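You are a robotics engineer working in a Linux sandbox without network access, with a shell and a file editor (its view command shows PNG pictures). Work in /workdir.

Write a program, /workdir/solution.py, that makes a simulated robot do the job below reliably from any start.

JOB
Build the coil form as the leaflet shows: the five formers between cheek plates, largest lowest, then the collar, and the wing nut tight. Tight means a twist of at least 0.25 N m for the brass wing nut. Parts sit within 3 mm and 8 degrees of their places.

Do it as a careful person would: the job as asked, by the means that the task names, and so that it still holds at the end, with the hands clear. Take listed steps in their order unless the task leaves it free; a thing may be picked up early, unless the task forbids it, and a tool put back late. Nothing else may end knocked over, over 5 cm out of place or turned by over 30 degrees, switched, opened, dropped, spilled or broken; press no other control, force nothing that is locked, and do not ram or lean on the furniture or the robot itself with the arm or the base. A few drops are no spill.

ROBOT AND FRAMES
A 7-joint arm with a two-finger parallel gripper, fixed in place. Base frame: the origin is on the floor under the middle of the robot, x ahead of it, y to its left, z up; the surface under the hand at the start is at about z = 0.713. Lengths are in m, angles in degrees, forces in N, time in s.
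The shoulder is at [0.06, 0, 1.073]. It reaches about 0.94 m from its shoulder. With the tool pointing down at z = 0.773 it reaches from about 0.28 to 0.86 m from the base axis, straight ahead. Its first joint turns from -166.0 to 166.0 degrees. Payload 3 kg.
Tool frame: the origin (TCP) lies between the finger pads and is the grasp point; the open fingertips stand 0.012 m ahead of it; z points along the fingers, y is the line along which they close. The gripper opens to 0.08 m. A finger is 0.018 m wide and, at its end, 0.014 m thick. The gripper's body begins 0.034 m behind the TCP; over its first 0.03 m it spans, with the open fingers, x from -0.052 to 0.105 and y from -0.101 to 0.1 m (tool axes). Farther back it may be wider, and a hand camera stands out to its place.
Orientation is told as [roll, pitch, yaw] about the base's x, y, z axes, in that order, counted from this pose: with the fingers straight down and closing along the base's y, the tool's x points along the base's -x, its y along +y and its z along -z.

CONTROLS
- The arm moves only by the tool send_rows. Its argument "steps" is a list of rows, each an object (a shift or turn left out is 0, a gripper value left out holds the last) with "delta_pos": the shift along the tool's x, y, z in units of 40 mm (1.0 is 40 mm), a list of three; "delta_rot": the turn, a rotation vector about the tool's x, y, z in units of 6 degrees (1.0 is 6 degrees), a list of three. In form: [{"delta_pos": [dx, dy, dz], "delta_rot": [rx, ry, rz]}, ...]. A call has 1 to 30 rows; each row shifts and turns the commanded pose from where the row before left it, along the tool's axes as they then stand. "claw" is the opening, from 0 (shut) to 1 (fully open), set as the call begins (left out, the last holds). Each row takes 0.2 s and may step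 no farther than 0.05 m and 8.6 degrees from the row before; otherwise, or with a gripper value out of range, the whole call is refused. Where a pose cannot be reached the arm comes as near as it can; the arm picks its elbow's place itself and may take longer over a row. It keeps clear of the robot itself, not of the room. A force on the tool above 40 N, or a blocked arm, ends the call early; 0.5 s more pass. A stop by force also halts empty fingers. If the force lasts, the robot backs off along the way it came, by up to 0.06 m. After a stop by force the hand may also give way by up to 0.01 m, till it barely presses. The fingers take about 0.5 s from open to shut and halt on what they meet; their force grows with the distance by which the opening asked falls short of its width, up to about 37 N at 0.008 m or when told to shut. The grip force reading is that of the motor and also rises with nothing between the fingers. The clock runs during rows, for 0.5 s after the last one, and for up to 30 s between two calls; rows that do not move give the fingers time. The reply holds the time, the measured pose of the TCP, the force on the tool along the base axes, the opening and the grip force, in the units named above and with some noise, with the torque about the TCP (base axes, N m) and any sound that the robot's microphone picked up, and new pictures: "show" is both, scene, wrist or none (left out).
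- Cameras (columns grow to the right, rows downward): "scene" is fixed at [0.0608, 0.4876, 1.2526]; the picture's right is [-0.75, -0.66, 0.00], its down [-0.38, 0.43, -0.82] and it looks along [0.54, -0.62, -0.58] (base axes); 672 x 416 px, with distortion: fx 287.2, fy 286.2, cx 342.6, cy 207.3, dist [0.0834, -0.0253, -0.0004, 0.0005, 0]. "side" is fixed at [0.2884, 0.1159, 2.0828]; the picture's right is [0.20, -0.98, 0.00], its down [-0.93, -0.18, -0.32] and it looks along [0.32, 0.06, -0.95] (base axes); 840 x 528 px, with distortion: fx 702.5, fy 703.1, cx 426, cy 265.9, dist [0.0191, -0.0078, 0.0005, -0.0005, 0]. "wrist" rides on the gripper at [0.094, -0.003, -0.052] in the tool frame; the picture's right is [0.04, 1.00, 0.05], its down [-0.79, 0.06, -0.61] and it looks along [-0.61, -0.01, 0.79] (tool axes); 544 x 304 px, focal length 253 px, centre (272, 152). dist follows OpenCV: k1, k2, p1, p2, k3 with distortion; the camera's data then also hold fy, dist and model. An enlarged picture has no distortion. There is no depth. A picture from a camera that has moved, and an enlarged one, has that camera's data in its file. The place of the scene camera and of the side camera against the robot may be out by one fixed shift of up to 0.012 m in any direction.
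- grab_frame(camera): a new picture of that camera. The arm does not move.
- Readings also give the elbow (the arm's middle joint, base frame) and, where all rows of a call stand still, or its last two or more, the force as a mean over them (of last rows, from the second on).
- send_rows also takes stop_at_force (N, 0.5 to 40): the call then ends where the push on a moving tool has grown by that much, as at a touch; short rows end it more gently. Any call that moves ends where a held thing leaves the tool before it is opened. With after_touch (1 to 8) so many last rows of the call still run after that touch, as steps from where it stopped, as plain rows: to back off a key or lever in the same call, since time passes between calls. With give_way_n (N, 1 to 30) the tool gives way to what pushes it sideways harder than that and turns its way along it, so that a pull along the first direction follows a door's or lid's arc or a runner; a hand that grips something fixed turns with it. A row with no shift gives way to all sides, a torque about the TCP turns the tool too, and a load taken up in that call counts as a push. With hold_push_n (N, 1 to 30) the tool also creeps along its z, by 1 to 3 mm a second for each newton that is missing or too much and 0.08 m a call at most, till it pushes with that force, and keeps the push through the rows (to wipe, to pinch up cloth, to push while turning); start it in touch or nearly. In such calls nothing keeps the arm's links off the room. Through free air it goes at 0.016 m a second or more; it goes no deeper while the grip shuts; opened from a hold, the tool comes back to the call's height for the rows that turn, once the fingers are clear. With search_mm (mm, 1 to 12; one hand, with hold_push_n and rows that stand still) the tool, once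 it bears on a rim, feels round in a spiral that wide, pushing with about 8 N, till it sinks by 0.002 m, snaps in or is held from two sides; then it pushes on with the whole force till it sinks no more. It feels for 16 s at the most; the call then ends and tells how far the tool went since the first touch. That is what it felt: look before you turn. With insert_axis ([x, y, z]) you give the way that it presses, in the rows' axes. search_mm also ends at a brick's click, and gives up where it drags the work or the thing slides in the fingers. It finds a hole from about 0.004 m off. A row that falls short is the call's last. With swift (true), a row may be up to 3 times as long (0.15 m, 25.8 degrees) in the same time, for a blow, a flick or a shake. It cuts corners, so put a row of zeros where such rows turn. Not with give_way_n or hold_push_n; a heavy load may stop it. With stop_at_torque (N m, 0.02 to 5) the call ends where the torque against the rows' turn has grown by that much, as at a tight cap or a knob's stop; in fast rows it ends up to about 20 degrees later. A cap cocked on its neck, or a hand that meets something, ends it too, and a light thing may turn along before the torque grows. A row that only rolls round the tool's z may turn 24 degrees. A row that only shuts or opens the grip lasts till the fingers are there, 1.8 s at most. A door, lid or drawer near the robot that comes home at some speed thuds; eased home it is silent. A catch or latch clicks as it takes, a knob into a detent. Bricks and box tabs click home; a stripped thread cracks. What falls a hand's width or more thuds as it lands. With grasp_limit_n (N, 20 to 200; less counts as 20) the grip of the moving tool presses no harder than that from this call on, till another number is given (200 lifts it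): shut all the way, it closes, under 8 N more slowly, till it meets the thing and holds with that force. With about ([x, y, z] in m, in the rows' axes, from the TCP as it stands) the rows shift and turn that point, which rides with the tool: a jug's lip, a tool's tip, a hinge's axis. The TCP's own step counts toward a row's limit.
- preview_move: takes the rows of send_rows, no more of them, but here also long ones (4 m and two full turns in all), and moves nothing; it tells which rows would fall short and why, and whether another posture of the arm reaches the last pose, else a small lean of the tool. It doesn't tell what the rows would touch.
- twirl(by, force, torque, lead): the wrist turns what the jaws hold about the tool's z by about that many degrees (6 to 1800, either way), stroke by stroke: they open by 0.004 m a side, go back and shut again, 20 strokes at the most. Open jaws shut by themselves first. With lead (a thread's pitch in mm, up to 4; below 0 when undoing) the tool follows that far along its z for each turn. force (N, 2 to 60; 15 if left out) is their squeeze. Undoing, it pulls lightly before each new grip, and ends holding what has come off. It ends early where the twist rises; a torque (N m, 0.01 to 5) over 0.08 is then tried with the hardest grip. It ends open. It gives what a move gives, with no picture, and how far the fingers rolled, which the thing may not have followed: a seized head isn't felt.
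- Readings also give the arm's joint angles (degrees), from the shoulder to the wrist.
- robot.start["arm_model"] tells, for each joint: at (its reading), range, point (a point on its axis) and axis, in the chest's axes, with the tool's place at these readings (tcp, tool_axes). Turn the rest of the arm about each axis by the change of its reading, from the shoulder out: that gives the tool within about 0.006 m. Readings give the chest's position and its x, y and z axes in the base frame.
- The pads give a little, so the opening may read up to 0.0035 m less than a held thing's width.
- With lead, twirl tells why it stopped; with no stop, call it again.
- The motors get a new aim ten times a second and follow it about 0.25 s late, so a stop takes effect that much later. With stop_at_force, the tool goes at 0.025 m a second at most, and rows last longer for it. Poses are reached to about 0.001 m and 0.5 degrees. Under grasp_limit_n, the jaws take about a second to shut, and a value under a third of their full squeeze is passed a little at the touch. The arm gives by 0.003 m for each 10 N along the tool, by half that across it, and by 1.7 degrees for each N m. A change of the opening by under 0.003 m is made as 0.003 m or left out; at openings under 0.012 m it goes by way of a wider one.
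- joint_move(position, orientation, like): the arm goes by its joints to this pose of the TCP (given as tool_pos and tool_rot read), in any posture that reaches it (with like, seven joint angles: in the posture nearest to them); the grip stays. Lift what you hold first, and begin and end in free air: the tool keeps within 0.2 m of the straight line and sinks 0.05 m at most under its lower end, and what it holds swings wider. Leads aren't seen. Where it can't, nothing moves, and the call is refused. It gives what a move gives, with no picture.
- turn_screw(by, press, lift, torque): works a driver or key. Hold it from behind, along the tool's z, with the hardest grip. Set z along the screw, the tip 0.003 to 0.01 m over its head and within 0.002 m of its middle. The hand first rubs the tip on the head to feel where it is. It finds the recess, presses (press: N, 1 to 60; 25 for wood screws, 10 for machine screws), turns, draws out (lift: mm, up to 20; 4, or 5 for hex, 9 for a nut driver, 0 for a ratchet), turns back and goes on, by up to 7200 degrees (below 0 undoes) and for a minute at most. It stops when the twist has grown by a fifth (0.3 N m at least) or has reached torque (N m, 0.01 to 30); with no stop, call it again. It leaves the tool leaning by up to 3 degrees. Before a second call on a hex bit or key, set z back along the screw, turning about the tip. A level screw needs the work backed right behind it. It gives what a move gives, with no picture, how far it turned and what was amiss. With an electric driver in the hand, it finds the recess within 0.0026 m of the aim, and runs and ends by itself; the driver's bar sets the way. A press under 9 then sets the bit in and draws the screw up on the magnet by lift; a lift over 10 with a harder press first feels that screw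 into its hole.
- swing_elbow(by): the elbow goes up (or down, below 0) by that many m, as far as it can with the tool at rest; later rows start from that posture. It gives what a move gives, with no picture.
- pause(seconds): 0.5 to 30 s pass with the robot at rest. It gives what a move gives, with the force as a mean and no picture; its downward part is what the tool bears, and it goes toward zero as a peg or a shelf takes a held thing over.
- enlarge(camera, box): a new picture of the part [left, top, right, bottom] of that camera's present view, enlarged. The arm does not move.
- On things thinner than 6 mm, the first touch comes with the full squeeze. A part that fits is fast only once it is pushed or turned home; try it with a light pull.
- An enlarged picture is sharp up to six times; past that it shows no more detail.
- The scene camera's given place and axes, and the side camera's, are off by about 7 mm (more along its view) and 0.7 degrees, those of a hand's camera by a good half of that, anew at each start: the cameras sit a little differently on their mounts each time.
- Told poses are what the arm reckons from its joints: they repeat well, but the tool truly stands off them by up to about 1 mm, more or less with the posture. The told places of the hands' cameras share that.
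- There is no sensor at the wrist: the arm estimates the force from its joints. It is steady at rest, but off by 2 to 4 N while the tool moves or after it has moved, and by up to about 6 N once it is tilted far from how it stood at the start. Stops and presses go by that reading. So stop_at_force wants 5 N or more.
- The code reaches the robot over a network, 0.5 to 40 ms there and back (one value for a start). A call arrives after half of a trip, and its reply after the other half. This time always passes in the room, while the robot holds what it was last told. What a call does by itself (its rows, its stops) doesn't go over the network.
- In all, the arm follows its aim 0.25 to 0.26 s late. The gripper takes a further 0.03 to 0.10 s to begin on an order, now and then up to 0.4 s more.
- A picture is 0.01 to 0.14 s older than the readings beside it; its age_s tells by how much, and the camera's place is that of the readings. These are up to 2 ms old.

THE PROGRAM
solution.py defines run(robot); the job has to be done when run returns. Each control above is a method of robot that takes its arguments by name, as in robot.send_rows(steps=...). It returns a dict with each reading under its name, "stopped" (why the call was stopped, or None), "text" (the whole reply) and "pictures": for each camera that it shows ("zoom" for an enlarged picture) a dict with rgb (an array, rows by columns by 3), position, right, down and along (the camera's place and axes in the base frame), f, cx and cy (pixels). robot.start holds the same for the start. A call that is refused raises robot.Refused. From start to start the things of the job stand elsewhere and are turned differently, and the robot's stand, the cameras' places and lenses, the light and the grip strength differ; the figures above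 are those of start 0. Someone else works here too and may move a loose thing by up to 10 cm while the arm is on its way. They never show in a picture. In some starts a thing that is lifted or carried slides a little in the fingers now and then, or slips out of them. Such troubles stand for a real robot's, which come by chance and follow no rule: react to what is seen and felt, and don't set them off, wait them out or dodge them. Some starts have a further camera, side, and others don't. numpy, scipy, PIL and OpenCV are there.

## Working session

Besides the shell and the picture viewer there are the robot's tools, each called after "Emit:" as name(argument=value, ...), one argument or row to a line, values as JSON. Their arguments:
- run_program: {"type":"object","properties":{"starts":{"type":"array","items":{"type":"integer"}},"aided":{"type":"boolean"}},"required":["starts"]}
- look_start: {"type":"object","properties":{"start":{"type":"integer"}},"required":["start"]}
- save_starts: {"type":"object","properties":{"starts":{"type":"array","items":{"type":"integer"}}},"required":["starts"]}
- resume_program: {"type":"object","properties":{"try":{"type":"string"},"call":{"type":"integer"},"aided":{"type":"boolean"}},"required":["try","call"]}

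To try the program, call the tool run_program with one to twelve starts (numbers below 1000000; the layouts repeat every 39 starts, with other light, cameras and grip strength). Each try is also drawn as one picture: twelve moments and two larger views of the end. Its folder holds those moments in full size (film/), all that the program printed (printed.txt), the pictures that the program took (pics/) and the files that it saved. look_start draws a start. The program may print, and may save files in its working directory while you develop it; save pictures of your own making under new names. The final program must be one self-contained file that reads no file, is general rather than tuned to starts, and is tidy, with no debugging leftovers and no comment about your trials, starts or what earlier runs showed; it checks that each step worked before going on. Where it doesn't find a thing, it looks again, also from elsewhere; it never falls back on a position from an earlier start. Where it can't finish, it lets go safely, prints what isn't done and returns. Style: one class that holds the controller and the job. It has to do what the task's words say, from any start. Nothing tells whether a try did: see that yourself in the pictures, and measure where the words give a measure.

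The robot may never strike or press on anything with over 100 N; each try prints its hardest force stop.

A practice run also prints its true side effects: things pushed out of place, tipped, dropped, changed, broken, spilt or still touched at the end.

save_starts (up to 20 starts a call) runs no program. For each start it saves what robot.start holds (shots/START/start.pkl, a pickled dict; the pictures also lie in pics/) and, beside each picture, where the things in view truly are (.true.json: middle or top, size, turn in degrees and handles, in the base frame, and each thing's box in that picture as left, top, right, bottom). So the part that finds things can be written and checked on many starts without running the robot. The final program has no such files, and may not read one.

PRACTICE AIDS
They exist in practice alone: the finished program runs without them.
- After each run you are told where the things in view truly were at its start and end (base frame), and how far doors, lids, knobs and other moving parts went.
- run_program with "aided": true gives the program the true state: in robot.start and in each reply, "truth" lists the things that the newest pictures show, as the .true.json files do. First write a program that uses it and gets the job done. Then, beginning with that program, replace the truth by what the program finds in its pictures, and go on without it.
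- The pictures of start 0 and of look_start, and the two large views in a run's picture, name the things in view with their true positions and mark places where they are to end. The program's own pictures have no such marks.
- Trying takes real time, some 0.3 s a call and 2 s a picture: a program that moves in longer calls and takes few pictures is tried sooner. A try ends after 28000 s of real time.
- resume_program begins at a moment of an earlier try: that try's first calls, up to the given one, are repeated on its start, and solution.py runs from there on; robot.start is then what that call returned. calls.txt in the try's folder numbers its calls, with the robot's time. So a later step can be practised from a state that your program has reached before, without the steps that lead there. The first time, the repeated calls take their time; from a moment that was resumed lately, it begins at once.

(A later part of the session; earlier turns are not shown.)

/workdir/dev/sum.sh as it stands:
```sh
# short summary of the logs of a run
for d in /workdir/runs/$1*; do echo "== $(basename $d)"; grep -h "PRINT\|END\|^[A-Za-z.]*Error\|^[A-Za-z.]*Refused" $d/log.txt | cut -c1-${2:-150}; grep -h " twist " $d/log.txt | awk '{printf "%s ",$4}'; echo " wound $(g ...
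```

Emit:
run_program(
  starts=[196,198,200,201,202,203,205,208,211,212,213,214],
  aided=true,
)

```text
start 196: the program ran to its end; ended at 908 s after 645 calls; force stops 0; side effects: none; picture: runs/021_start196/film.png
truly, at the start (base frame, m): former arbor middle [0.397, 0.508, 0.794], turned -88.0 degrees; brown cheek plate middle [0.067, 0.677, 0.741], turned 157.0 degrees; red coil former middle [0.709, 0.398, 0.736], turned 158.0 degrees; brown cheek plate middle [0.149, 0.648, 0.741], turned 176.0 degrees; yellow coil former middle [0.617, 0.358, 0.736], turned -58.0 degrees; brown cheek plate middle [0.223, 0.617, 0.741], turned -9.0 degrees; green coil former middle [0.624, 0.459, 0.736], turned 163.0 degrees; brown cheek plate middle [0.128, 0.809, 0.741], turned 156.0 degrees; blue coil former middle [0.632, 0.292, 0.736], turned -56.0 degrees; brown cheek plate middle [0.205, 0.781, 0.741], turned -43.0 degrees; white coil former middle [0.535, 0.363, 0.736], turned -74.0 degrees; brown cheek plate middle [0.278, 0.747, 0.741], turned 149.0 degrees; clamp collar middle [0.478, 0.305, 0.734], turned -113.0 degrees; brass wing nut middle [0.568, 0.276, 0.74], turned 102.0 degrees; former board middle [0.614, 0.365, 0.724], turned -40.0 degrees
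truly, at the end (base frame, m): former arbor middle [0.397, 0.508, 0.794], turned -88.0 degrees; brown cheek plate middle [0.396, 0.508, 0.79], turned 92.0 degrees; red coil former middle [0.397, 0.508, 0.761], turned -88.0 degrees; brown cheek plate middle [0.397, 0.509, 0.771], turned 92.0 degrees; yellow coil former middle [0.397, 0.508, 0.78], turned -89.0 degrees; brown cheek plate middle [0.397, 0.509, 0.752], turned -88.0 degrees; green coil former middle [0.397, 0.509, 0.799], turned -89.0 degrees; brown cheek plate middle [0.397, 0.509, 0.846], turned -89.0 degrees; blue coil former middle [0.397, 0.508, 0.818], turned -89.0 degrees; brown cheek plate middle [0.397, 0.509, 0.827], turned 91.0 degrees; white coil former middle [0.397, 0.508, 0.837], turned -90.0 degrees; brown cheek plate middle [0.397, 0.509, 0.809], turned -88.0 degrees; clamp collar middle [0.397, 0.509, 0.854], turned -51.0 degrees; brass wing nut middle [0.397, 0.508, 0.871], turned -98.0 degrees; former board middle [0.614, 0.365, 0.724], turned -40.0 degrees; cheek board middle [0.174, 0.712, 0.729], turned -22.0 degrees
Trying again: the blue former is not where it was.
The coil form is built and the wing nut is tight.

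start 198: the program ran to its end; ended at 843 s after 619 calls; force stops 0; side effects: none; picture: runs/021_start198/film.png
truly, at the start (base frame, m): former arbor middle [0.564, 0.074, 0.788], turned 22.0 degrees; brown cheek plate middle [0.444, 0.389, 0.738], turned -98.0 degrees; red coil former middle [0.534, -0.21, 0.733], turned 103.0 degrees; brown cheek plate middle [0.442, 0.306, 0.738], turned -73.0 degrees; yellow coil former middle [0.639, -0.257, 0.733], turned 136.0 degrees; brown cheek plate middle [0.454, 0.214, 0.738], turned 102.0 degrees; green coil former middle [0.596, -0.082, 0.733], turned 101.0 degrees; brown cheek plate middle [0.582, 0.397, 0.738], turned 87.0 degrees; blue coil former middle [0.532, -0.272, 0.733], turned 81.0 degrees; brown cheek plate middle [0.587, 0.318, 0.738], turned 98.0 degrees; white coil former middle [0.489, -0.133, 0.733], turned -4.0 degrees; brown cheek plate middle [0.587, 0.228, 0.738], turned 87.0 degrees; clamp collar middle [0.411, -0.159, 0.732], turned -107.0 degrees; brass wing nut middle [0.432, -0.24, 0.737], turned -32.0 degrees; former board middle [0.544, -0.192, 0.722], turned -78.0 degrees
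truly, at the end (base frame, m): former arbor middle [0.564, 0.074, 0.788], turned 22.0 degrees; brown cheek plate middle [0.564, 0.074, 0.837], turned -157.0 degrees; red coil former middle [0.564, 0.073, 0.757], turned 22.0 degrees; brown cheek plate middle [0.564, 0.074, 0.819], turned -158.0 degrees; yellow coil former middle [0.563, 0.074, 0.775], turned -158.0 degrees; brown cheek plate middle [0.564, 0.074, 0.748], turned 22.0 degrees; green coil former middle [0.564, 0.074, 0.792], turned 22.0 degrees; brown cheek plate middle [0.564, 0.074, 0.783], turned 20.0 degrees; blue coil former middle [0.564, 0.074, 0.81], turned 22.0 degrees; brown cheek plate middle [0.564, 0.074, 0.801], turned 22.0 degrees; white coil former middle [0.564, 0.074, 0.828], turned 23.0 degrees; brown cheek plate middle [0.564, 0.074, 0.766], turned 22.0 degrees; clamp collar middle [0.564, 0.073, 0.844], turned 117.0 degrees; brass wing nut middle [0.564, 0.074, 0.86], turned 35.0 degrees; former board middle [0.544, -0.192, 0.722], turned -78.0 degrees; cheek board middle [0.517, 0.31, 0.726], turned -87.0 degrees
Trying again: the red former is not where it was.
The coil form is built and the wing nut is tight.

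start 200: the program ran to its end; ended at 911 s after 677 calls; force stops 1, the hardest at 40 N; side effects: none; picture: runs/021_start200/film.png
truly, at the start (base frame, m): former arbor middle [0.373, 0.488, 0.775], turned -11.0 degrees; brown cheek plate middle [0.048, 0.661, 0.726], turned -72.0 degrees; red coil former middle [0.506, 0.228, 0.721], turned -118.0 degrees; brown cheek plate middle [0.095, 0.589, 0.726], turned 115.0 degrees; yellow coil former middle [0.603, 0.249, 0.721], turned -109.0 degrees; brown cheek plate middle [0.155, 0.526, 0.726], turned -33.0 degrees; green coil former middle [0.506, 0.345, 0.721], turned 99.0 degrees; brown cheek plate middle [0.15, 0.743, 0.726], turned -27.0 degrees; blue coil former middle [0.539, 0.124, 0.721], turned -69.0 degrees; brown cheek plate middle [0.207, 0.678, 0.726], turned -52.0 degrees; white coil former middle [0.431, 0.216, 0.721], turned -2.0 degrees; brown cheek plate middle [0.256, 0.608, 0.726], turned 119.0 degrees; clamp collar middle [0.399, 0.178, 0.719], turned 106.0 degrees; brass wing nut middle [0.455, 0.127, 0.723], turned -86.0 degrees; former board middle [0.52, 0.218, 0.71], turned -36.0 degrees; coil form leaflet middle [0.656, 0.55, 0.831], turned -52.0 degrees
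truly, at the end (base frame, m): former arbor middle [0.373, 0.488, 0.775], turned -11.0 degrees; brown cheek plate middle [0.373, 0.487, 0.736], turned 168.0 degrees; red coil former middle [0.373, 0.488, 0.745], turned -11.0 degrees; brown cheek plate middle [0.373, 0.488, 0.771], turned 169.0 degrees; yellow coil former middle [0.373, 0.488, 0.762], turned -11.0 degrees; brown cheek plate middle [0.373, 0.488, 0.789], turned -10.0 degrees; green coil former middle [0.373, 0.488, 0.78], turned 169.0 degrees; brown cheek plate middle [0.373, 0.488, 0.824], turned 169.0 degrees; blue coil former middle [0.373, 0.488, 0.798], turned -12.0 degrees; brown cheek plate middle [0.373, 0.488, 0.806], turned -12.0 degrees; white coil former middle [0.373, 0.488, 0.815], turned -11.0 degrees; brown cheek plate middle [0.373, 0.488, 0.753], turned 168.0 degrees; clamp collar middle [0.373, 0.488, 0.832], turned -96.0 degrees; brass wing nut middle [0.373, 0.488, 0.847], turned 102.0 degrees; cheek board middle [0.151, 0.636, 0.715], turned -52.0 degrees; coil form leaflet middle [0.656, 0.55, 0.831], turned -52.0 degrees
Trying again: the wing nut is not where it was.
The coil form is built and the wing nut is tight.

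start 201: the program ran to its end; ended at 898 s after 654 calls; force stops 0; side effects: none; picture: runs/021_start201/film.png
truly, at the start (base frame, m): former arbor middle [0.439, 0.434, 0.787], turned 163.0 degrees; brown cheek plate middle [0.136, 0.628, 0.739], turned 152.0 degrees; red coil former middle [0.606, 0.193, 0.733], turned 90.0 degrees; brown cheek plate middle [0.216, 0.603, 0.739], turned -33.0 degrees; yellow coil former middle [0.728, 0.286, 0.733], turned -38.0 degrees; brown cheek plate middle [0.301, 0.572, 0.739], turned 153.0 degrees; green coil former middle [0.589, 0.366, 0.733], turned 75.0 degrees; brown cheek plate middle [0.178, 0.766, 0.739], turned 126.0 degrees; blue coil former middle [0.688, 0.17, 0.733], turned 44.0 degrees; brown cheek plate middle [0.264, 0.732, 0.739], turned 170.0 degrees; white coil former middle [0.513, 0.223, 0.733], turned 90.0 degrees; brown cheek plate middle [0.348, 0.707, 0.739], turned 10.0 degrees; clamp collar middle [0.495, 0.157, 0.732], turned -130.0 degrees; brass wing nut middle [0.586, 0.107, 0.737], turned -58.0 degrees; former board middle [0.623, 0.23, 0.722], turned -31.0 degrees
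truly, at the end (base frame, m): former arbor middle [0.439, 0.434, 0.787], turned 163.0 degrees; brown cheek plate middle [0.439, 0.434, 0.748], turned 163.0 degrees; red coil former middle [0.439, 0.434, 0.757], turned 163.0 degrees; brown cheek plate middle [0.439, 0.434, 0.783], turned -17.0 degrees; yellow coil former middle [0.439, 0.433, 0.774], turned 163.0 degrees; brown cheek plate middle [0.439, 0.434, 0.8], turned 163.0 degrees; green coil former middle [0.44, 0.434, 0.792], turned 162.0 degrees; brown cheek plate middle [0.439, 0.434, 0.765], turned -17.0 degrees; blue coil former middle [0.439, 0.434, 0.809], turned 163.0 degrees; brown cheek plate middle [0.439, 0.434, 0.818], turned -17.0 degrees; white coil former middle [0.439, 0.434, 0.827], turned 163.0 degrees; brown cheek plate middle [0.439, 0.434, 0.836], turned -18.0 degrees; clamp collar middle [0.44, 0.434, 0.843], turned -106.0 degrees; brass wing nut middle [0.439, 0.434, 0.858], turned -112.0 degrees; former board middle [0.623, 0.23, 0.722], turned -31.0 degrees; cheek board middle [0.236, 0.67, 0.727], turned -20.0 degrees
Trying again: the yellow former slipped out of the fingers.
Trying again: the blue former is not where it was.
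The coil form is built and the wing nut is tight.

start 202: the program ran to its end; ended at 832 s after 641 calls; force stops 0; side effects: none; picture: runs/021_start202/film.png
truly, at the start (base frame, m): former arbor middle [0.323, 0.533, 0.794], turned -13.0 degrees; brown cheek plate middle [0.001, 0.64, 0.74], turned 141.0 degrees; red coil former middle [0.615, 0.417, 0.736], turned -113.0 degrees; brown cheek plate middle [0.069, 0.592, 0.74], turned 130.0 degrees; yellow coil former middle [0.506, 0.34, 0.736], turned 73.0 degrees; brown cheek plate middle [0.139, 0.537, 0.74], turned 151.0 degrees; green coil former middle [0.484, 0.465, 0.736], turned 172.0 degrees; brown cheek plate middle [0.078, 0.745, 0.74], turned -62.0 degrees; blue coil former middle [0.566, 0.295, 0.736], turned -13.0 degrees; brown cheek plate middle [0.145, 0.698, 0.74], turned 125.0 degrees; white coil former middle [0.443, 0.389, 0.736], turned -164.0 degrees; brown cheek plate middle [0.216, 0.642, 0.74], turned 135.0 degrees; clamp collar middle [0.416, 0.314, 0.735], turned -128.0 degrees; brass wing nut middle [0.493, 0.264, 0.74], turned -50.0 degrees; cheek board middle [0.108, 0.646, 0.729], turned -37.0 degrees; former board middle [0.519, 0.369, 0.724], turned -30.0 degrees
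truly, at the end (base frame, m): former arbor middle [0.323, 0.533, 0.794], turned -13.0 degrees; brown cheek plate middle [0.323, 0.533, 0.752], turned 167.0 degrees; red coil former middle [0.323, 0.533, 0.762], turned 167.0 degrees; brown cheek plate middle [0.323, 0.533, 0.809], turned 167.0 degrees; yellow coil former middle [0.323, 0.532, 0.781], turned 167.0 degrees; brown cheek plate middle [0.323, 0.532, 0.828], turned 167.0 degrees; green coil former middle [0.323, 0.533, 0.799], turned 167.0 degrees; brown cheek plate middle [0.323, 0.533, 0.771], turned 167.0 degrees; blue coil former middle [0.323, 0.532, 0.818], turned -12.0 degrees; brown cheek plate middle [0.323, 0.533, 0.79], turned -13.0 degrees; white coil former middle [0.323, 0.532, 0.837], turned 167.0 degrees; brown cheek plate middle [0.323, 0.532, 0.846], turned -14.0 degrees; clamp collar middle [0.324, 0.532, 0.854], turned -35.0 degrees; brass wing nut middle [0.323, 0.533, 0.871], turned 78.0 degrees; cheek board middle [0.108, 0.646, 0.729], turned -37.0 degrees; former board middle [0.519, 0.369, 0.724], turned -30.0 degrees
The coil form is built and the wing nut is tight.

start 203: the program ran to its end; ended at 921 s after 686 calls; force stops 0; side effects: none; picture: runs/021_start203/film.png
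truly, at the start (base frame, m): former arbor middle [0.652, 0.041, 0.784], turned 56.0 degrees; brown cheek plate middle [0.534, 0.388, 0.731], turned -95.0 degrees; red coil former middle [0.756, -0.268, 0.725], turned -104.0 degrees; brown cheek plate middle [0.536, 0.298, 0.731], turned 100.0 degrees; yellow coil former middle [0.609, -0.246, 0.725], turned 123.0 degrees; brown cheek plate middle [0.537, 0.21, 0.731], turned 93.0 degrees; green coil former middle [0.681, -0.116, 0.725], turned -169.0 degrees; brown cheek plate middle [0.658, 0.398, 0.731], turned -87.0 degrees; blue coil former middle [0.65, -0.311, 0.725], turned -99.0 degrees; brown cheek plate middle [0.667, 0.306, 0.731], turned 95.0 degrees; white coil former middle [0.561, -0.181, 0.725], turned 125.0 degrees; brown cheek plate middle [0.669, 0.214, 0.731], turned 91.0 degrees; clamp collar middle [0.52, -0.253, 0.723], turned 107.0 degrees; brass wing nut middle [0.559, -0.291, 0.729], turned 113.0 degrees; cheek board middle [0.6, 0.303, 0.718], turned -88.0 degrees
truly, at the end (base frame, m): former arbor middle [0.652, 0.041, 0.784], turned 56.0 degrees; brown cheek plate middle [0.653, 0.041, 0.742], turned -125.0 degrees; red coil former middle [0.652, 0.041, 0.751], turned 56.0 degrees; brown cheek plate middle [0.653, 0.041, 0.799], turned 55.0 degrees; yellow coil former middle [0.652, 0.04, 0.77], turned 55.0 degrees; brown cheek plate middle [0.652, 0.04, 0.761], turned 55.0 degrees; green coil former middle [0.653, 0.041, 0.79], turned -125.0 degrees; brown cheek plate middle [0.652, 0.041, 0.837], turned 53.0 degrees; blue coil former middle [0.652, 0.041, 0.809], turned 55.0 degrees; brown cheek plate middle [0.652, 0.04, 0.818], turned 54.0 degrees; white coil former middle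 [0.652, 0.041, 0.828], turned 54.0 degrees; brown cheek plate middle [0.652, 0.041, 0.78], turned 55.0 degrees; clamp collar middle [0.653, 0.041, 0.846], turned 157.0 degrees; brass wing nut middle [0.652, 0.041, 0.862], turned -154.0 degrees; former board middle [0.643, -0.232, 0.713], turned -64.0 degrees; cheek board middle [0.6, 0.303, 0.718], turned -88.0 degrees
Trying again: the cheek plate slipped out of the fingers.
Trying again: the blue former slipped out of the fingers.
The coil form is built and the wing nut is tight.

start 205: the program ran to its end; ended at 871 s after 624 calls; force stops 0; side effects: none; picture: runs/021_start205/film.png
truly, at the start (base frame, m): former arbor middle [0.396, 0.553, 0.793], turned -125.0 degrees; brown cheek plate middle [0.105, 0.743, 0.737], turned -41.0 degrees; red coil former middle [0.546, 0.35, 0.732], turned -45.0 degrees; brown cheek plate middle [0.162, 0.682, 0.737], turned -34.0 degrees; yellow coil former middle [0.641, 0.351, 0.732], turned -8.0 degrees; brown cheek plate middle [0.215, 0.611, 0.737], turned -34.0 degrees; green coil former middle [0.566, 0.437, 0.732], turned -65.0 degrees; brown cheek plate middle [0.2, 0.84, 0.737], turned 130.0 degrees; blue coil former middle [0.568, 0.265, 0.732], turned 152.0 degrees; brown cheek plate middle [0.262, 0.77, 0.737], turned -59.0 degrees; white coil former middle [0.473, 0.375, 0.732], turned -19.0 degrees; brown cheek plate middle [0.326, 0.711, 0.737], turned 132.0 degrees; clamp collar middle [0.409, 0.332, 0.73], turned 144.0 degrees; brass wing nut middle [0.492, 0.267, 0.736], turned -65.0 degrees; former board middle [0.553, 0.349, 0.72], turned -58.0 degrees
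truly, at the end (base frame, m): former arbor middle [0.396, 0.553, 0.793], turned -125.0 degrees; brown cheek plate middle [0.395, 0.553, 0.789], turned -126.0 degrees; red coil former middle [0.396, 0.553, 0.759], turned -126.0 degrees; brown cheek plate middle [0.396, 0.553, 0.808], turned 54.0 degrees; yellow coil former middle [0.396, 0.553, 0.779], turned -126.0 degrees; brown cheek plate middle [0.396, 0.553, 0.769], turned 54.0 degrees; green coil former middle [0.396, 0.553, 0.799], turned 54.0 degrees; brown cheek plate middle [0.396, 0.553, 0.848], turned 52.0 degrees; blue coil former middle [0.396, 0.553, 0.818], turned -127.0 degrees; brown cheek plate middle [0.396, 0.553, 0.749], turned -126.0 degrees; white coil former middle [0.396, 0.553, 0.838], turned 53.0 degrees; brown cheek plate middle [0.396, 0.553, 0.828], turned -127.0 degrees; clamp collar middle [0.396, 0.553, 0.856], turned -111.0 degrees; brass wing nut middle [0.396, 0.553, 0.873], turned 129.0 degrees; former board middle [0.553, 0.349, 0.72], turned -58.0 degrees; cheek board middle [0.212, 0.725, 0.725], turned -48.0 degrees
Trying again: the red former is not where it was.
The coil form is built and the wing nut is tight.

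start 208: the program ran to its end; ended at 1340 s after 999 calls; force stops 0; side effects: none; picture: runs/021_start208/film.png
truly, at the start (base frame, m): former arbor middle [0.507, 0.522, 0.779], turned -57.0 degrees; brown cheek plate middle [0.218, 0.736, 0.728], turned 107.0 degrees; red coil former middle [0.655, 0.33, 0.722], turned 44.0 degrees; brown cheek plate middle [0.258, 0.664, 0.728], turned -57.0 degrees; yellow coil former middle [0.771, 0.357, 0.722], turned 3.0 degrees; brown cheek plate middle [0.294, 0.591, 0.728], turned -68.0 degrees; green coil former middle [0.631, 0.444, 0.722], turned -127.0 degrees; brown cheek plate middle [0.321, 0.798, 0.728], turned 109.0 degrees; blue coil former middle [0.718, 0.25, 0.722], turned 150.0 degrees; brown cheek plate middle [0.361, 0.728, 0.728], turned 127.0 degrees; white coil former middle [0.56, 0.353, 0.722], turned 18.0 degrees; brown cheek plate middle [0.401, 0.651, 0.728], turned 127.0 degrees; clamp collar middle [0.539, 0.301, 0.721], turned 73.0 degrees; brass wing nut middle [0.631, 0.241, 0.724], turned 178.0 degrees
truly, at the end (base frame, m): former arbor middle [0.507, 0.522, 0.779], turned -57.0 degrees; brown cheek plate middle [0.508, 0.522, 0.757], turned -56.0 degrees; red coil former middle [0.507, 0.522, 0.748], turned 123.0 degrees; brown cheek plate middle [0.507, 0.522, 0.811], turned -57.0 degrees; yellow coil former middle [0.508, 0.522, 0.766], turned 123.0 degrees; brown cheek plate middle [0.507, 0.523, 0.793], turned -57.0 degrees; green coil former middle [0.508, 0.522, 0.784], turned -57.0 degrees; brown cheek plate middle [0.507, 0.522, 0.829], turned -56.0 degrees; blue coil former middle [0.508, 0.522, 0.802], turned 123.0 degrees; brown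 cheek plate middle [0.507, 0.522, 0.738], turned -57.0 degrees; white coil former middle [0.507, 0.522, 0.82], turned 122.0 degrees; brown cheek plate middle [0.507, 0.523, 0.775], turned -57.0 degrees; clamp collar middle [0.507, 0.523, 0.837], turned -161.0 degrees; brass wing nut middle [0.507, 0.522, 0.853], turned -123.0 degrees; former board middle [0.67, 0.353, 0.711], turned -31.0 degrees; cheek board middle [0.31, 0.693, 0.716], turned -61.0 degrees
Trying again: the cheek plate slipped out of the fingers.
Trying again: the blue former is not where it was.
Trying again: the cheek plate slipped out of the fingers.
Trying again: the fingers landed on something beside the cheek plate.
Trying again: the fingers landed on something beside the cheek plate.
Trying again: the fingers did not close on the wing nut.
Trying again: the fingers landed on something beside the wing nut.
Trying again: the fingers landed on something beside the wing nut.
Trying again: the wing nut is not where it was.
Trying again: the fingers landed on something beside the wing nut.
Trying again: the wing nut cannot be gripped as it lies.
The coil form is built and the wing nut is tight.

start 211: the program ran to its end; ended at 998 s after 756 calls; force stops 0; side effects: none; picture: runs/021_start211/film.png
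truly, at the start (base frame, m): former arbor middle [0.527, 0.56, 0.794], turned 143.0 degrees; brown cheek plate middle [0.181, 0.672, 0.739], turned 129.0 degrees; red coil former middle [0.781, 0.303, 0.734], turned -93.0 degrees; brown cheek plate middle [0.239, 0.609, 0.739], turned 136.0 degrees; yellow coil former middle [0.688, 0.345, 0.734], turned -112.0 degrees; brown cheek plate middle [0.304, 0.545, 0.739], turned -79.0 degrees; green coil former middle [0.773, 0.428, 0.734], turned 16.0 degrees; brown cheek plate middle [0.29, 0.775, 0.739], turned -51.0 degrees; blue coil former middle [0.674, 0.288, 0.734], turned 75.0 degrees; brown cheek plate middle [0.344, 0.71, 0.739], turned 133.0 degrees; white coil former middle [0.629, 0.394, 0.734], turned 94.0 degrees; brown cheek plate middle [0.409, 0.648, 0.739], turned -62.0 degrees; clamp collar middle [0.585, 0.35, 0.732], turned -168.0 degrees; brass wing nut middle [0.598, 0.278, 0.738], turned -94.0 degrees; former board middle [0.707, 0.352, 0.722], turned -70.0 degrees
truly, at the end (base frame, m): former arbor middle [0.527, 0.56, 0.794], turned 143.0 degrees; brown cheek plate middle [0.528, 0.56, 0.751], turned 142.0 degrees; red coil former middle [0.528, 0.56, 0.761], turned -38.0 degrees; brown cheek plate middle [0.527, 0.56, 0.771], turned -38.0 degrees; yellow coil former middle [0.527, 0.56, 0.78], turned -38.0 degrees; brown cheek plate middle [0.528, 0.56, 0.809], turned 144.0 degrees; green coil former middle [0.528, 0.56, 0.799], turned -38.0 degrees; brown cheek plate middle [0.527, 0.56, 0.79], turned -37.0 degrees; blue coil former middle [0.528, 0.56, 0.819], turned 143.0 degrees; brown cheek plate middle [0.528, 0.56, 0.848], turned -38.0 degrees; white coil former middle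 [0.528, 0.56, 0.838], turned 142.0 degrees; brown cheek plate middle [0.527, 0.56, 0.828], turned -38.0 degrees; clamp collar middle [0.528, 0.56, 0.856], turned 56.0 degrees; brass wing nut middle [0.527, 0.56, 0.873], turned 176.0 degrees; coil form leaflet middle [0.773, 0.737, 0.843], turned -43.0 degrees; cheek board middle [0.295, 0.66, 0.727], turned -45.0 degrees
Trying again: the cheek plate is not in its seat.
Trying again: the red former is not in its seat.
Trying again: the cheek plate slipped out of the fingers.
Trying again: the cheek plate is not in its seat.
Trying again: the yellow former is not in its seat.
Trying again: the cheek plate is not in its seat.
Trying again: the green former is not in its seat.
Trying again: the white former is not in its seat.
Trying again: the white former is not in its seat.
The coil form is built and the wing nut is tight.

start 212: the program ran to its end; ended at 821 s after 601 calls; force stops 0; side effects: none; picture: runs/021_start212/film.png
truly, at the start (base frame, m): former arbor middle [0.541, 0.424, 0.78], turned -146.0 degrees; brown cheek plate middle [0.244, 0.613, 0.723], turned -37.0 degrees; red coil former middle [0.643, 0.165, 0.72], turned 122.0 degrees; brown cheek plate middle [0.291, 0.538, 0.723], turned -35.0 degrees; yellow coil former middle [0.763, 0.223, 0.72], turned -160.0 degrees; brown cheek plate middle [0.351, 0.472, 0.723], turned -62.0 degrees; green coil former middle [0.699, 0.3, 0.72], turned -40.0 degrees; brown cheek plate middle [0.345, 0.694, 0.723], turned 116.0 degrees; blue coil former middle [0.725, 0.149, 0.72], turned 163.0 degrees; brown cheek plate middle [0.405, 0.619, 0.723], turned 141.0 degrees; white coil former middle [0.602, 0.216, 0.72],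 turned 155.0 degrees; brown cheek plate middle [0.459, 0.556, 0.723], turned 128.0 degrees; clamp collar middle [0.563, 0.154, 0.718], turned -80.0 degrees; brass wing nut middle [0.642, 0.087, 0.724], turned -145.0 degrees; former board middle [0.683, 0.207, 0.708], turned -38.0 degrees
truly, at the end (base frame, m): former arbor middle [0.541, 0.424, 0.78], turned -146.0 degrees; brown cheek plate middle [0.541, 0.424, 0.776], turned 33.0 degrees; red coil former middle [0.541, 0.424, 0.747], turned -146.0 degrees; brown cheek plate middle [0.541, 0.424, 0.737], turned 34.0 degrees; yellow coil former middle [0.541, 0.424, 0.766], turned -147.0 degrees; brown cheek plate middle [0.541, 0.424, 0.756], turned 33.0 degrees; green coil former middle [0.541, 0.424, 0.785], turned 33.0 degrees; brown cheek plate middle [0.54, 0.424, 0.795], turned 33.0 degrees; blue coil former middle [0.541, 0.424, 0.804], turned 33.0 degrees; brown cheek plate middle [0.541, 0.424, 0.814], turned -149.0 degrees; white coil former middle [0.54, 0.424, 0.824], turned -147.0 degrees; brown cheek plate middle [0.54, 0.424, 0.833], turned -148.0 degrees; clamp collar middle [0.54, 0.425, 0.842], turned 46.0 degrees; brass wing nut middle [0.541, 0.424, 0.858], turned -10.0 degrees; former board middle [0.683, 0.207, 0.708], turned -38.0 degrees; cheek board middle [0.349, 0.581, 0.712], turned -52.0 degrees
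The coil form is built and the wing nut is tight.

start 213: the program ran to its end; ended at 864 s after 670 calls; force stops 0; side effects: none; picture: runs/021_start213/film.png
truly, at the start (base frame, m): former arbor middle [0.627, 0.019, 0.777], turned -79.0 degrees; brown cheek plate middle [0.451, 0.408, 0.725], turned -78.0 degrees; red coil former middle [0.733, -0.24, 0.72], turned -62.0 degrees; brown cheek plate middle [0.452, 0.329, 0.725], turned 93.0 degrees; yellow coil former middle [0.618, -0.204, 0.72], turned 105.0 degrees; brown cheek plate middle [0.447, 0.242, 0.725], turned -80.0 degrees; green coil former middle [0.705, -0.146, 0.72], turned 91.0 degrees; brown cheek plate middle [0.576, 0.409, 0.725], turned -78.0 degrees; blue coil former middle [0.588, -0.277, 0.72], turned 10.0 degrees; brown cheek plate middle [0.582, 0.325, 0.725], turned 90.0 degrees; white coil former middle [0.584, -0.103, 0.72], turned 90.0 degrees; brown cheek plate middle [0.578, 0.246, 0.725], turned -82.0 degrees; clamp collar middle [0.5, -0.159, 0.719], turned -80.0 degrees; brass wing nut middle [0.511, -0.218, 0.724], turned -129.0 degrees
truly, at the end (base frame, m): former arbor middle [0.627, 0.019, 0.777], turned -79.0 degrees; brown cheek plate middle [0.627, 0.019, 0.736], turned -79.0 degrees; red coil former middle [0.627, 0.019, 0.745], turned 99.0 degrees; brown cheek plate middle [0.627, 0.019, 0.773], turned 101.0 degrees; yellow coil former middle [0.628, 0.019, 0.764], turned 101.0 degrees; brown cheek plate middle [0.627, 0.019, 0.791], turned -79.0 degrees; green coil former middle [0.627, 0.019, 0.782], turned 101.0 degrees; brown cheek plate middle [0.627, 0.019, 0.754], turned -79.0 degrees; blue coil former middle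 [0.627, 0.019, 0.801], turned 101.0 degrees; brown cheek plate middle [0.628, 0.019, 0.81], turned 101.0 degrees; white coil former middle [0.627, 0.019, 0.819], turned 100.0 degrees; brown cheek plate middle [0.628, 0.019, 0.828], turned -80.0 degrees; clamp collar middle [0.627, 0.018, 0.836], turned 1.0 degrees; brass wing nut middle [0.627, 0.019, 0.852], turned -8.0 degrees; coil form leaflet middle [0.912, 0.028, 0.828], turned -84.0 degrees; former board middle [0.63, -0.2, 0.709], turned -87.0 degrees
Trying again: the cheek plate slipped out of the fingers.
Trying again: the cheek plate is not where it was.
The coil form is built and the wing nut is tight.

start 214: the program ran to its end; ended at 892 s after 660 calls; force stops 0; side effects: none; picture: runs/021_start214/film.png
truly, at the start (base frame, m): former arbor middle [0.425, 0.489, 0.782], turned 141.0 degrees; brown cheek plate middle [0.129, 0.646, 0.732], turned 132.0 degrees; red coil former middle [0.616, 0.276, 0.726], turned -26.0 degrees; brown cheek plate middle [0.201, 0.596, 0.732], turned 146.0 degrees; yellow coil former middle [0.738, 0.356, 0.726], turned 38.0 degrees; brown cheek plate middle [0.275, 0.542, 0.732], turned -49.0 degrees; green coil former middle [0.616, 0.396, 0.726], turned -91.0 degrees; brown cheek plate middle [0.204, 0.761, 0.732], turned -53.0 degrees; blue coil former middle [0.707, 0.218, 0.726], turned -21.0 degrees; brown cheek plate middle [0.278, 0.708, 0.732], turned -37.0 degrees; white coil former middle [0.544, 0.33, 0.726], turned 166.0 degrees; brown cheek plate middle [0.351, 0.653, 0.732], turned -33.0 degrees; clamp collar middle [0.554, 0.211, 0.725], turned -118.0 degrees; brass wing nut middle [0.592, 0.191, 0.728], turned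 44.0 degrees
truly, at the end (base frame, m): former arbor middle [0.425, 0.489, 0.782], turned 141.0 degrees; brown cheek plate middle [0.425, 0.489, 0.741], turned 141.0 degrees; red coil former middle [0.425, 0.489, 0.751], turned -38.0 degrees; brown cheek plate middle [0.425, 0.489, 0.76], turned 141.0 degrees; yellow coil former middle [0.425, 0.49, 0.769], turned -38.0 degrees; brown cheek plate middle [0.426, 0.489, 0.796], turned -39.0 degrees; green coil former middle [0.426, 0.489, 0.787], turned -38.0 degrees; brown cheek plate middle [0.425, 0.489, 0.778], turned 141.0 degrees; blue coil former middle [0.425, 0.489, 0.805], turned -39.0 degrees; brown cheek plate middle [0.425, 0.489, 0.814], turned 140.0 degrees; white coil former middle [0.425, 0.489, 0.823], turned 141.0 degrees; brown cheek plate middle [0.425, 0.49, 0.832], turned 140.0 degrees; clamp collar middle [0.426, 0.489, 0.84], turned -17.0 degrees; brass wing nut middle [0.425, 0.489, 0.855], turned -125.0 degrees; cheek board middle [0.236, 0.649, 0.72], turned -35.0 degrees; former board middle [0.639, 0.301, 0.715], turned -27.0 degrees
The coil form is built and the wing nut is tight.
```

```bash
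cd /workdir && sh dev/sum.sh 021 110
```

```text
== 021_start196
317 382 PRINT Trying again: the blue former is not where it was.
642 904 PRINT The coil form is built and the wing nut is tight.
645 908 END 13 real 1164 cpu 40
-0.01 0.04 -0.04 0.14 0.04 0.03 0.10 0.12 0.07 0.12 -0.03 -0.06 0.13 0.00 0.70  wound 0
== 021_start198
132 119 PRINT Trying again: the red former is not where it was.
616 840 PRINT The coil form is built and the wing nut is tight.
619 843 END 13 real 1220 cpu 42
-0.14 -0.06 0.01 0.12 -0.01 -0.03 -0.01 0.04 -0.02 0.01 0.16 0.01 -0.03 0.56  wound 0
== 021_start200
491 577 PRINT Trying again: the wing nut is not where it was.
674 908 PRINT The coil form is built and the wing nut is tight.
677 911 END 13 real 1153 cpu 53
0.02 0.13 0.21 0.02 0.04 0.06 -0.05 0.03 -0.01 -0.15 -0.05 0.07 0.33 0.61  wound 0
== 021_start201
196 218 PRINT Trying again: the yellow former slipped out of the fingers.
348 412 PRINT Trying again: the blue former is not where it was.
651 894 PRINT The coil form is built and the wing nut is tight.
654 898 END 13 real 1469 cpu 43
0.00 0.00 0.05 0.04 0.03 0.05 -0.02 0.01 -0.02 0.03 0.33 0.56  wound 0
== 021_start202
638 828 PRINT The coil form is built and the wing nut is tight.
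641 832 END 13 real 1080 cpu 51
0.03 0.10 0.05 0.06 0.03 0.14 -0.05 0.14 0.00 0.02 0.09 0.11 0.55  wound 0
== 021_start203
167 177 PRINT Trying again: the cheek plate slipped out of the fingers.
355 414 PRINT Trying again: the blue former slipped out of the fingers.
683 918 PRINT The coil form is built and the wing nut is tight.
686 921 END 13 real 1137 cpu 49
0.03 0.01 -0.01 -0.03 0.00 -0.01 0.18 -0.03 0.04 0.04 0.61  wound 5
== 021_start205
138 128 PRINT Trying again: the red former is not where it was.
621 868 PRINT The coil form is built and the wing nut is tight.
624 871 END 13 real 1077 cpu 41
0.03 0.01 -0.01 0.16 0.05 -0.26 -0.04 0.24 -0.01 0.14 -0.03 0.05 0.51  wound 4
== 021_start208
254 280 PRINT Trying again: the cheek plate slipped out of the fingers.
394 442 PRINT Trying again: the blue former is not where it was.
511 597 PRINT Trying again: the cheek plate slipped out of the fingers.
537 627 PRINT Trying again: the fingers landed on something beside the cheek plate.
549 647 PRINT Trying again: the fingers landed on something beside the cheek plate.
619 744 PRINT Trying again: the fingers did not close on the wing nut.
648 774 PRINT Trying again: the fingers landed on something beside the wing nut.
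687 831 PRINT Trying again: the fingers landed on something beside the wing nut.
720 879 PRINT Trying again: the wing nut is not where it was.
732 899 PRINT Trying again: the fingers landed on something beside the wing nut.
815 1018 PRINT Trying again: the wing nut cannot be gripped as it lies.
996 1337 PRINT The coil form is built and the wing nut is tight.
999 1340 END 13 real 1601 cpu 131
-0.01 0.00 -0.15 0.03 0.04 0.11 -0.01 0.09 -0.12 0.57  wound 0
== 021_start211
105 97 PRINT Trying again: the cheek plate is not in its seat.
163 162 PRINT Trying again: the red former is not in its seat.
187 195 PRINT Trying again: the cheek plate slipped out of the fingers.
236 254 PRINT Trying again: the cheek plate is not in its seat.
277 307 PRINT Trying again: the yellow former is not in its seat.
314 355 PRINT Trying again: the cheek plate is not in its seat.
368 439 PRINT Trying again: the green former is not in its seat.
508 621 PRINT Trying again: the white former is not in its seat.
548 668 PRINT Trying again: the white former is not in its seat.
754 994 PRINT The coil form is built and the wing nut is tight.
756 998 END 13 real 1260 cpu 53
0.03 0.00 0.05 0.05 0.04 0.06 0.03 0.12 0.18 0.31 0.47  wound 0
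== 021_start212
598 816 PRINT The coil form is built and the wing nut is tight.
601 820 END 13 real 1113 cpu 40
0.19 -0.01 0.05 0.00 0.09 0.10 0.05 0.01 0.03 0.12 0.23 0.34 0.46  wound 0
== 021_start213
376 416 PRINT Trying again: the cheek plate slipped out of the fingers.
476 539 PRINT Trying again: the cheek plate is not where it was.
667 860 PRINT The coil form is built and the wing nut is tight.
670 864 END 13 real 1105 cpu 57
-0.01 0.19 0.00 0.19 -0.03 0.02 0.02 0.00 0.00 0.44 0.34 0.72  wound 0
== 021_start214
657 888 PRINT The coil form is built and the wing nut is tight.
660 892 END 13 real 1151 cpu 46
0.06 -0.01 0.02 0.02 0.13 0.04 0.03 -0.02 -0.02 -0.09 0.17 0.02 0.38 0.43 0.60  wound 0
```

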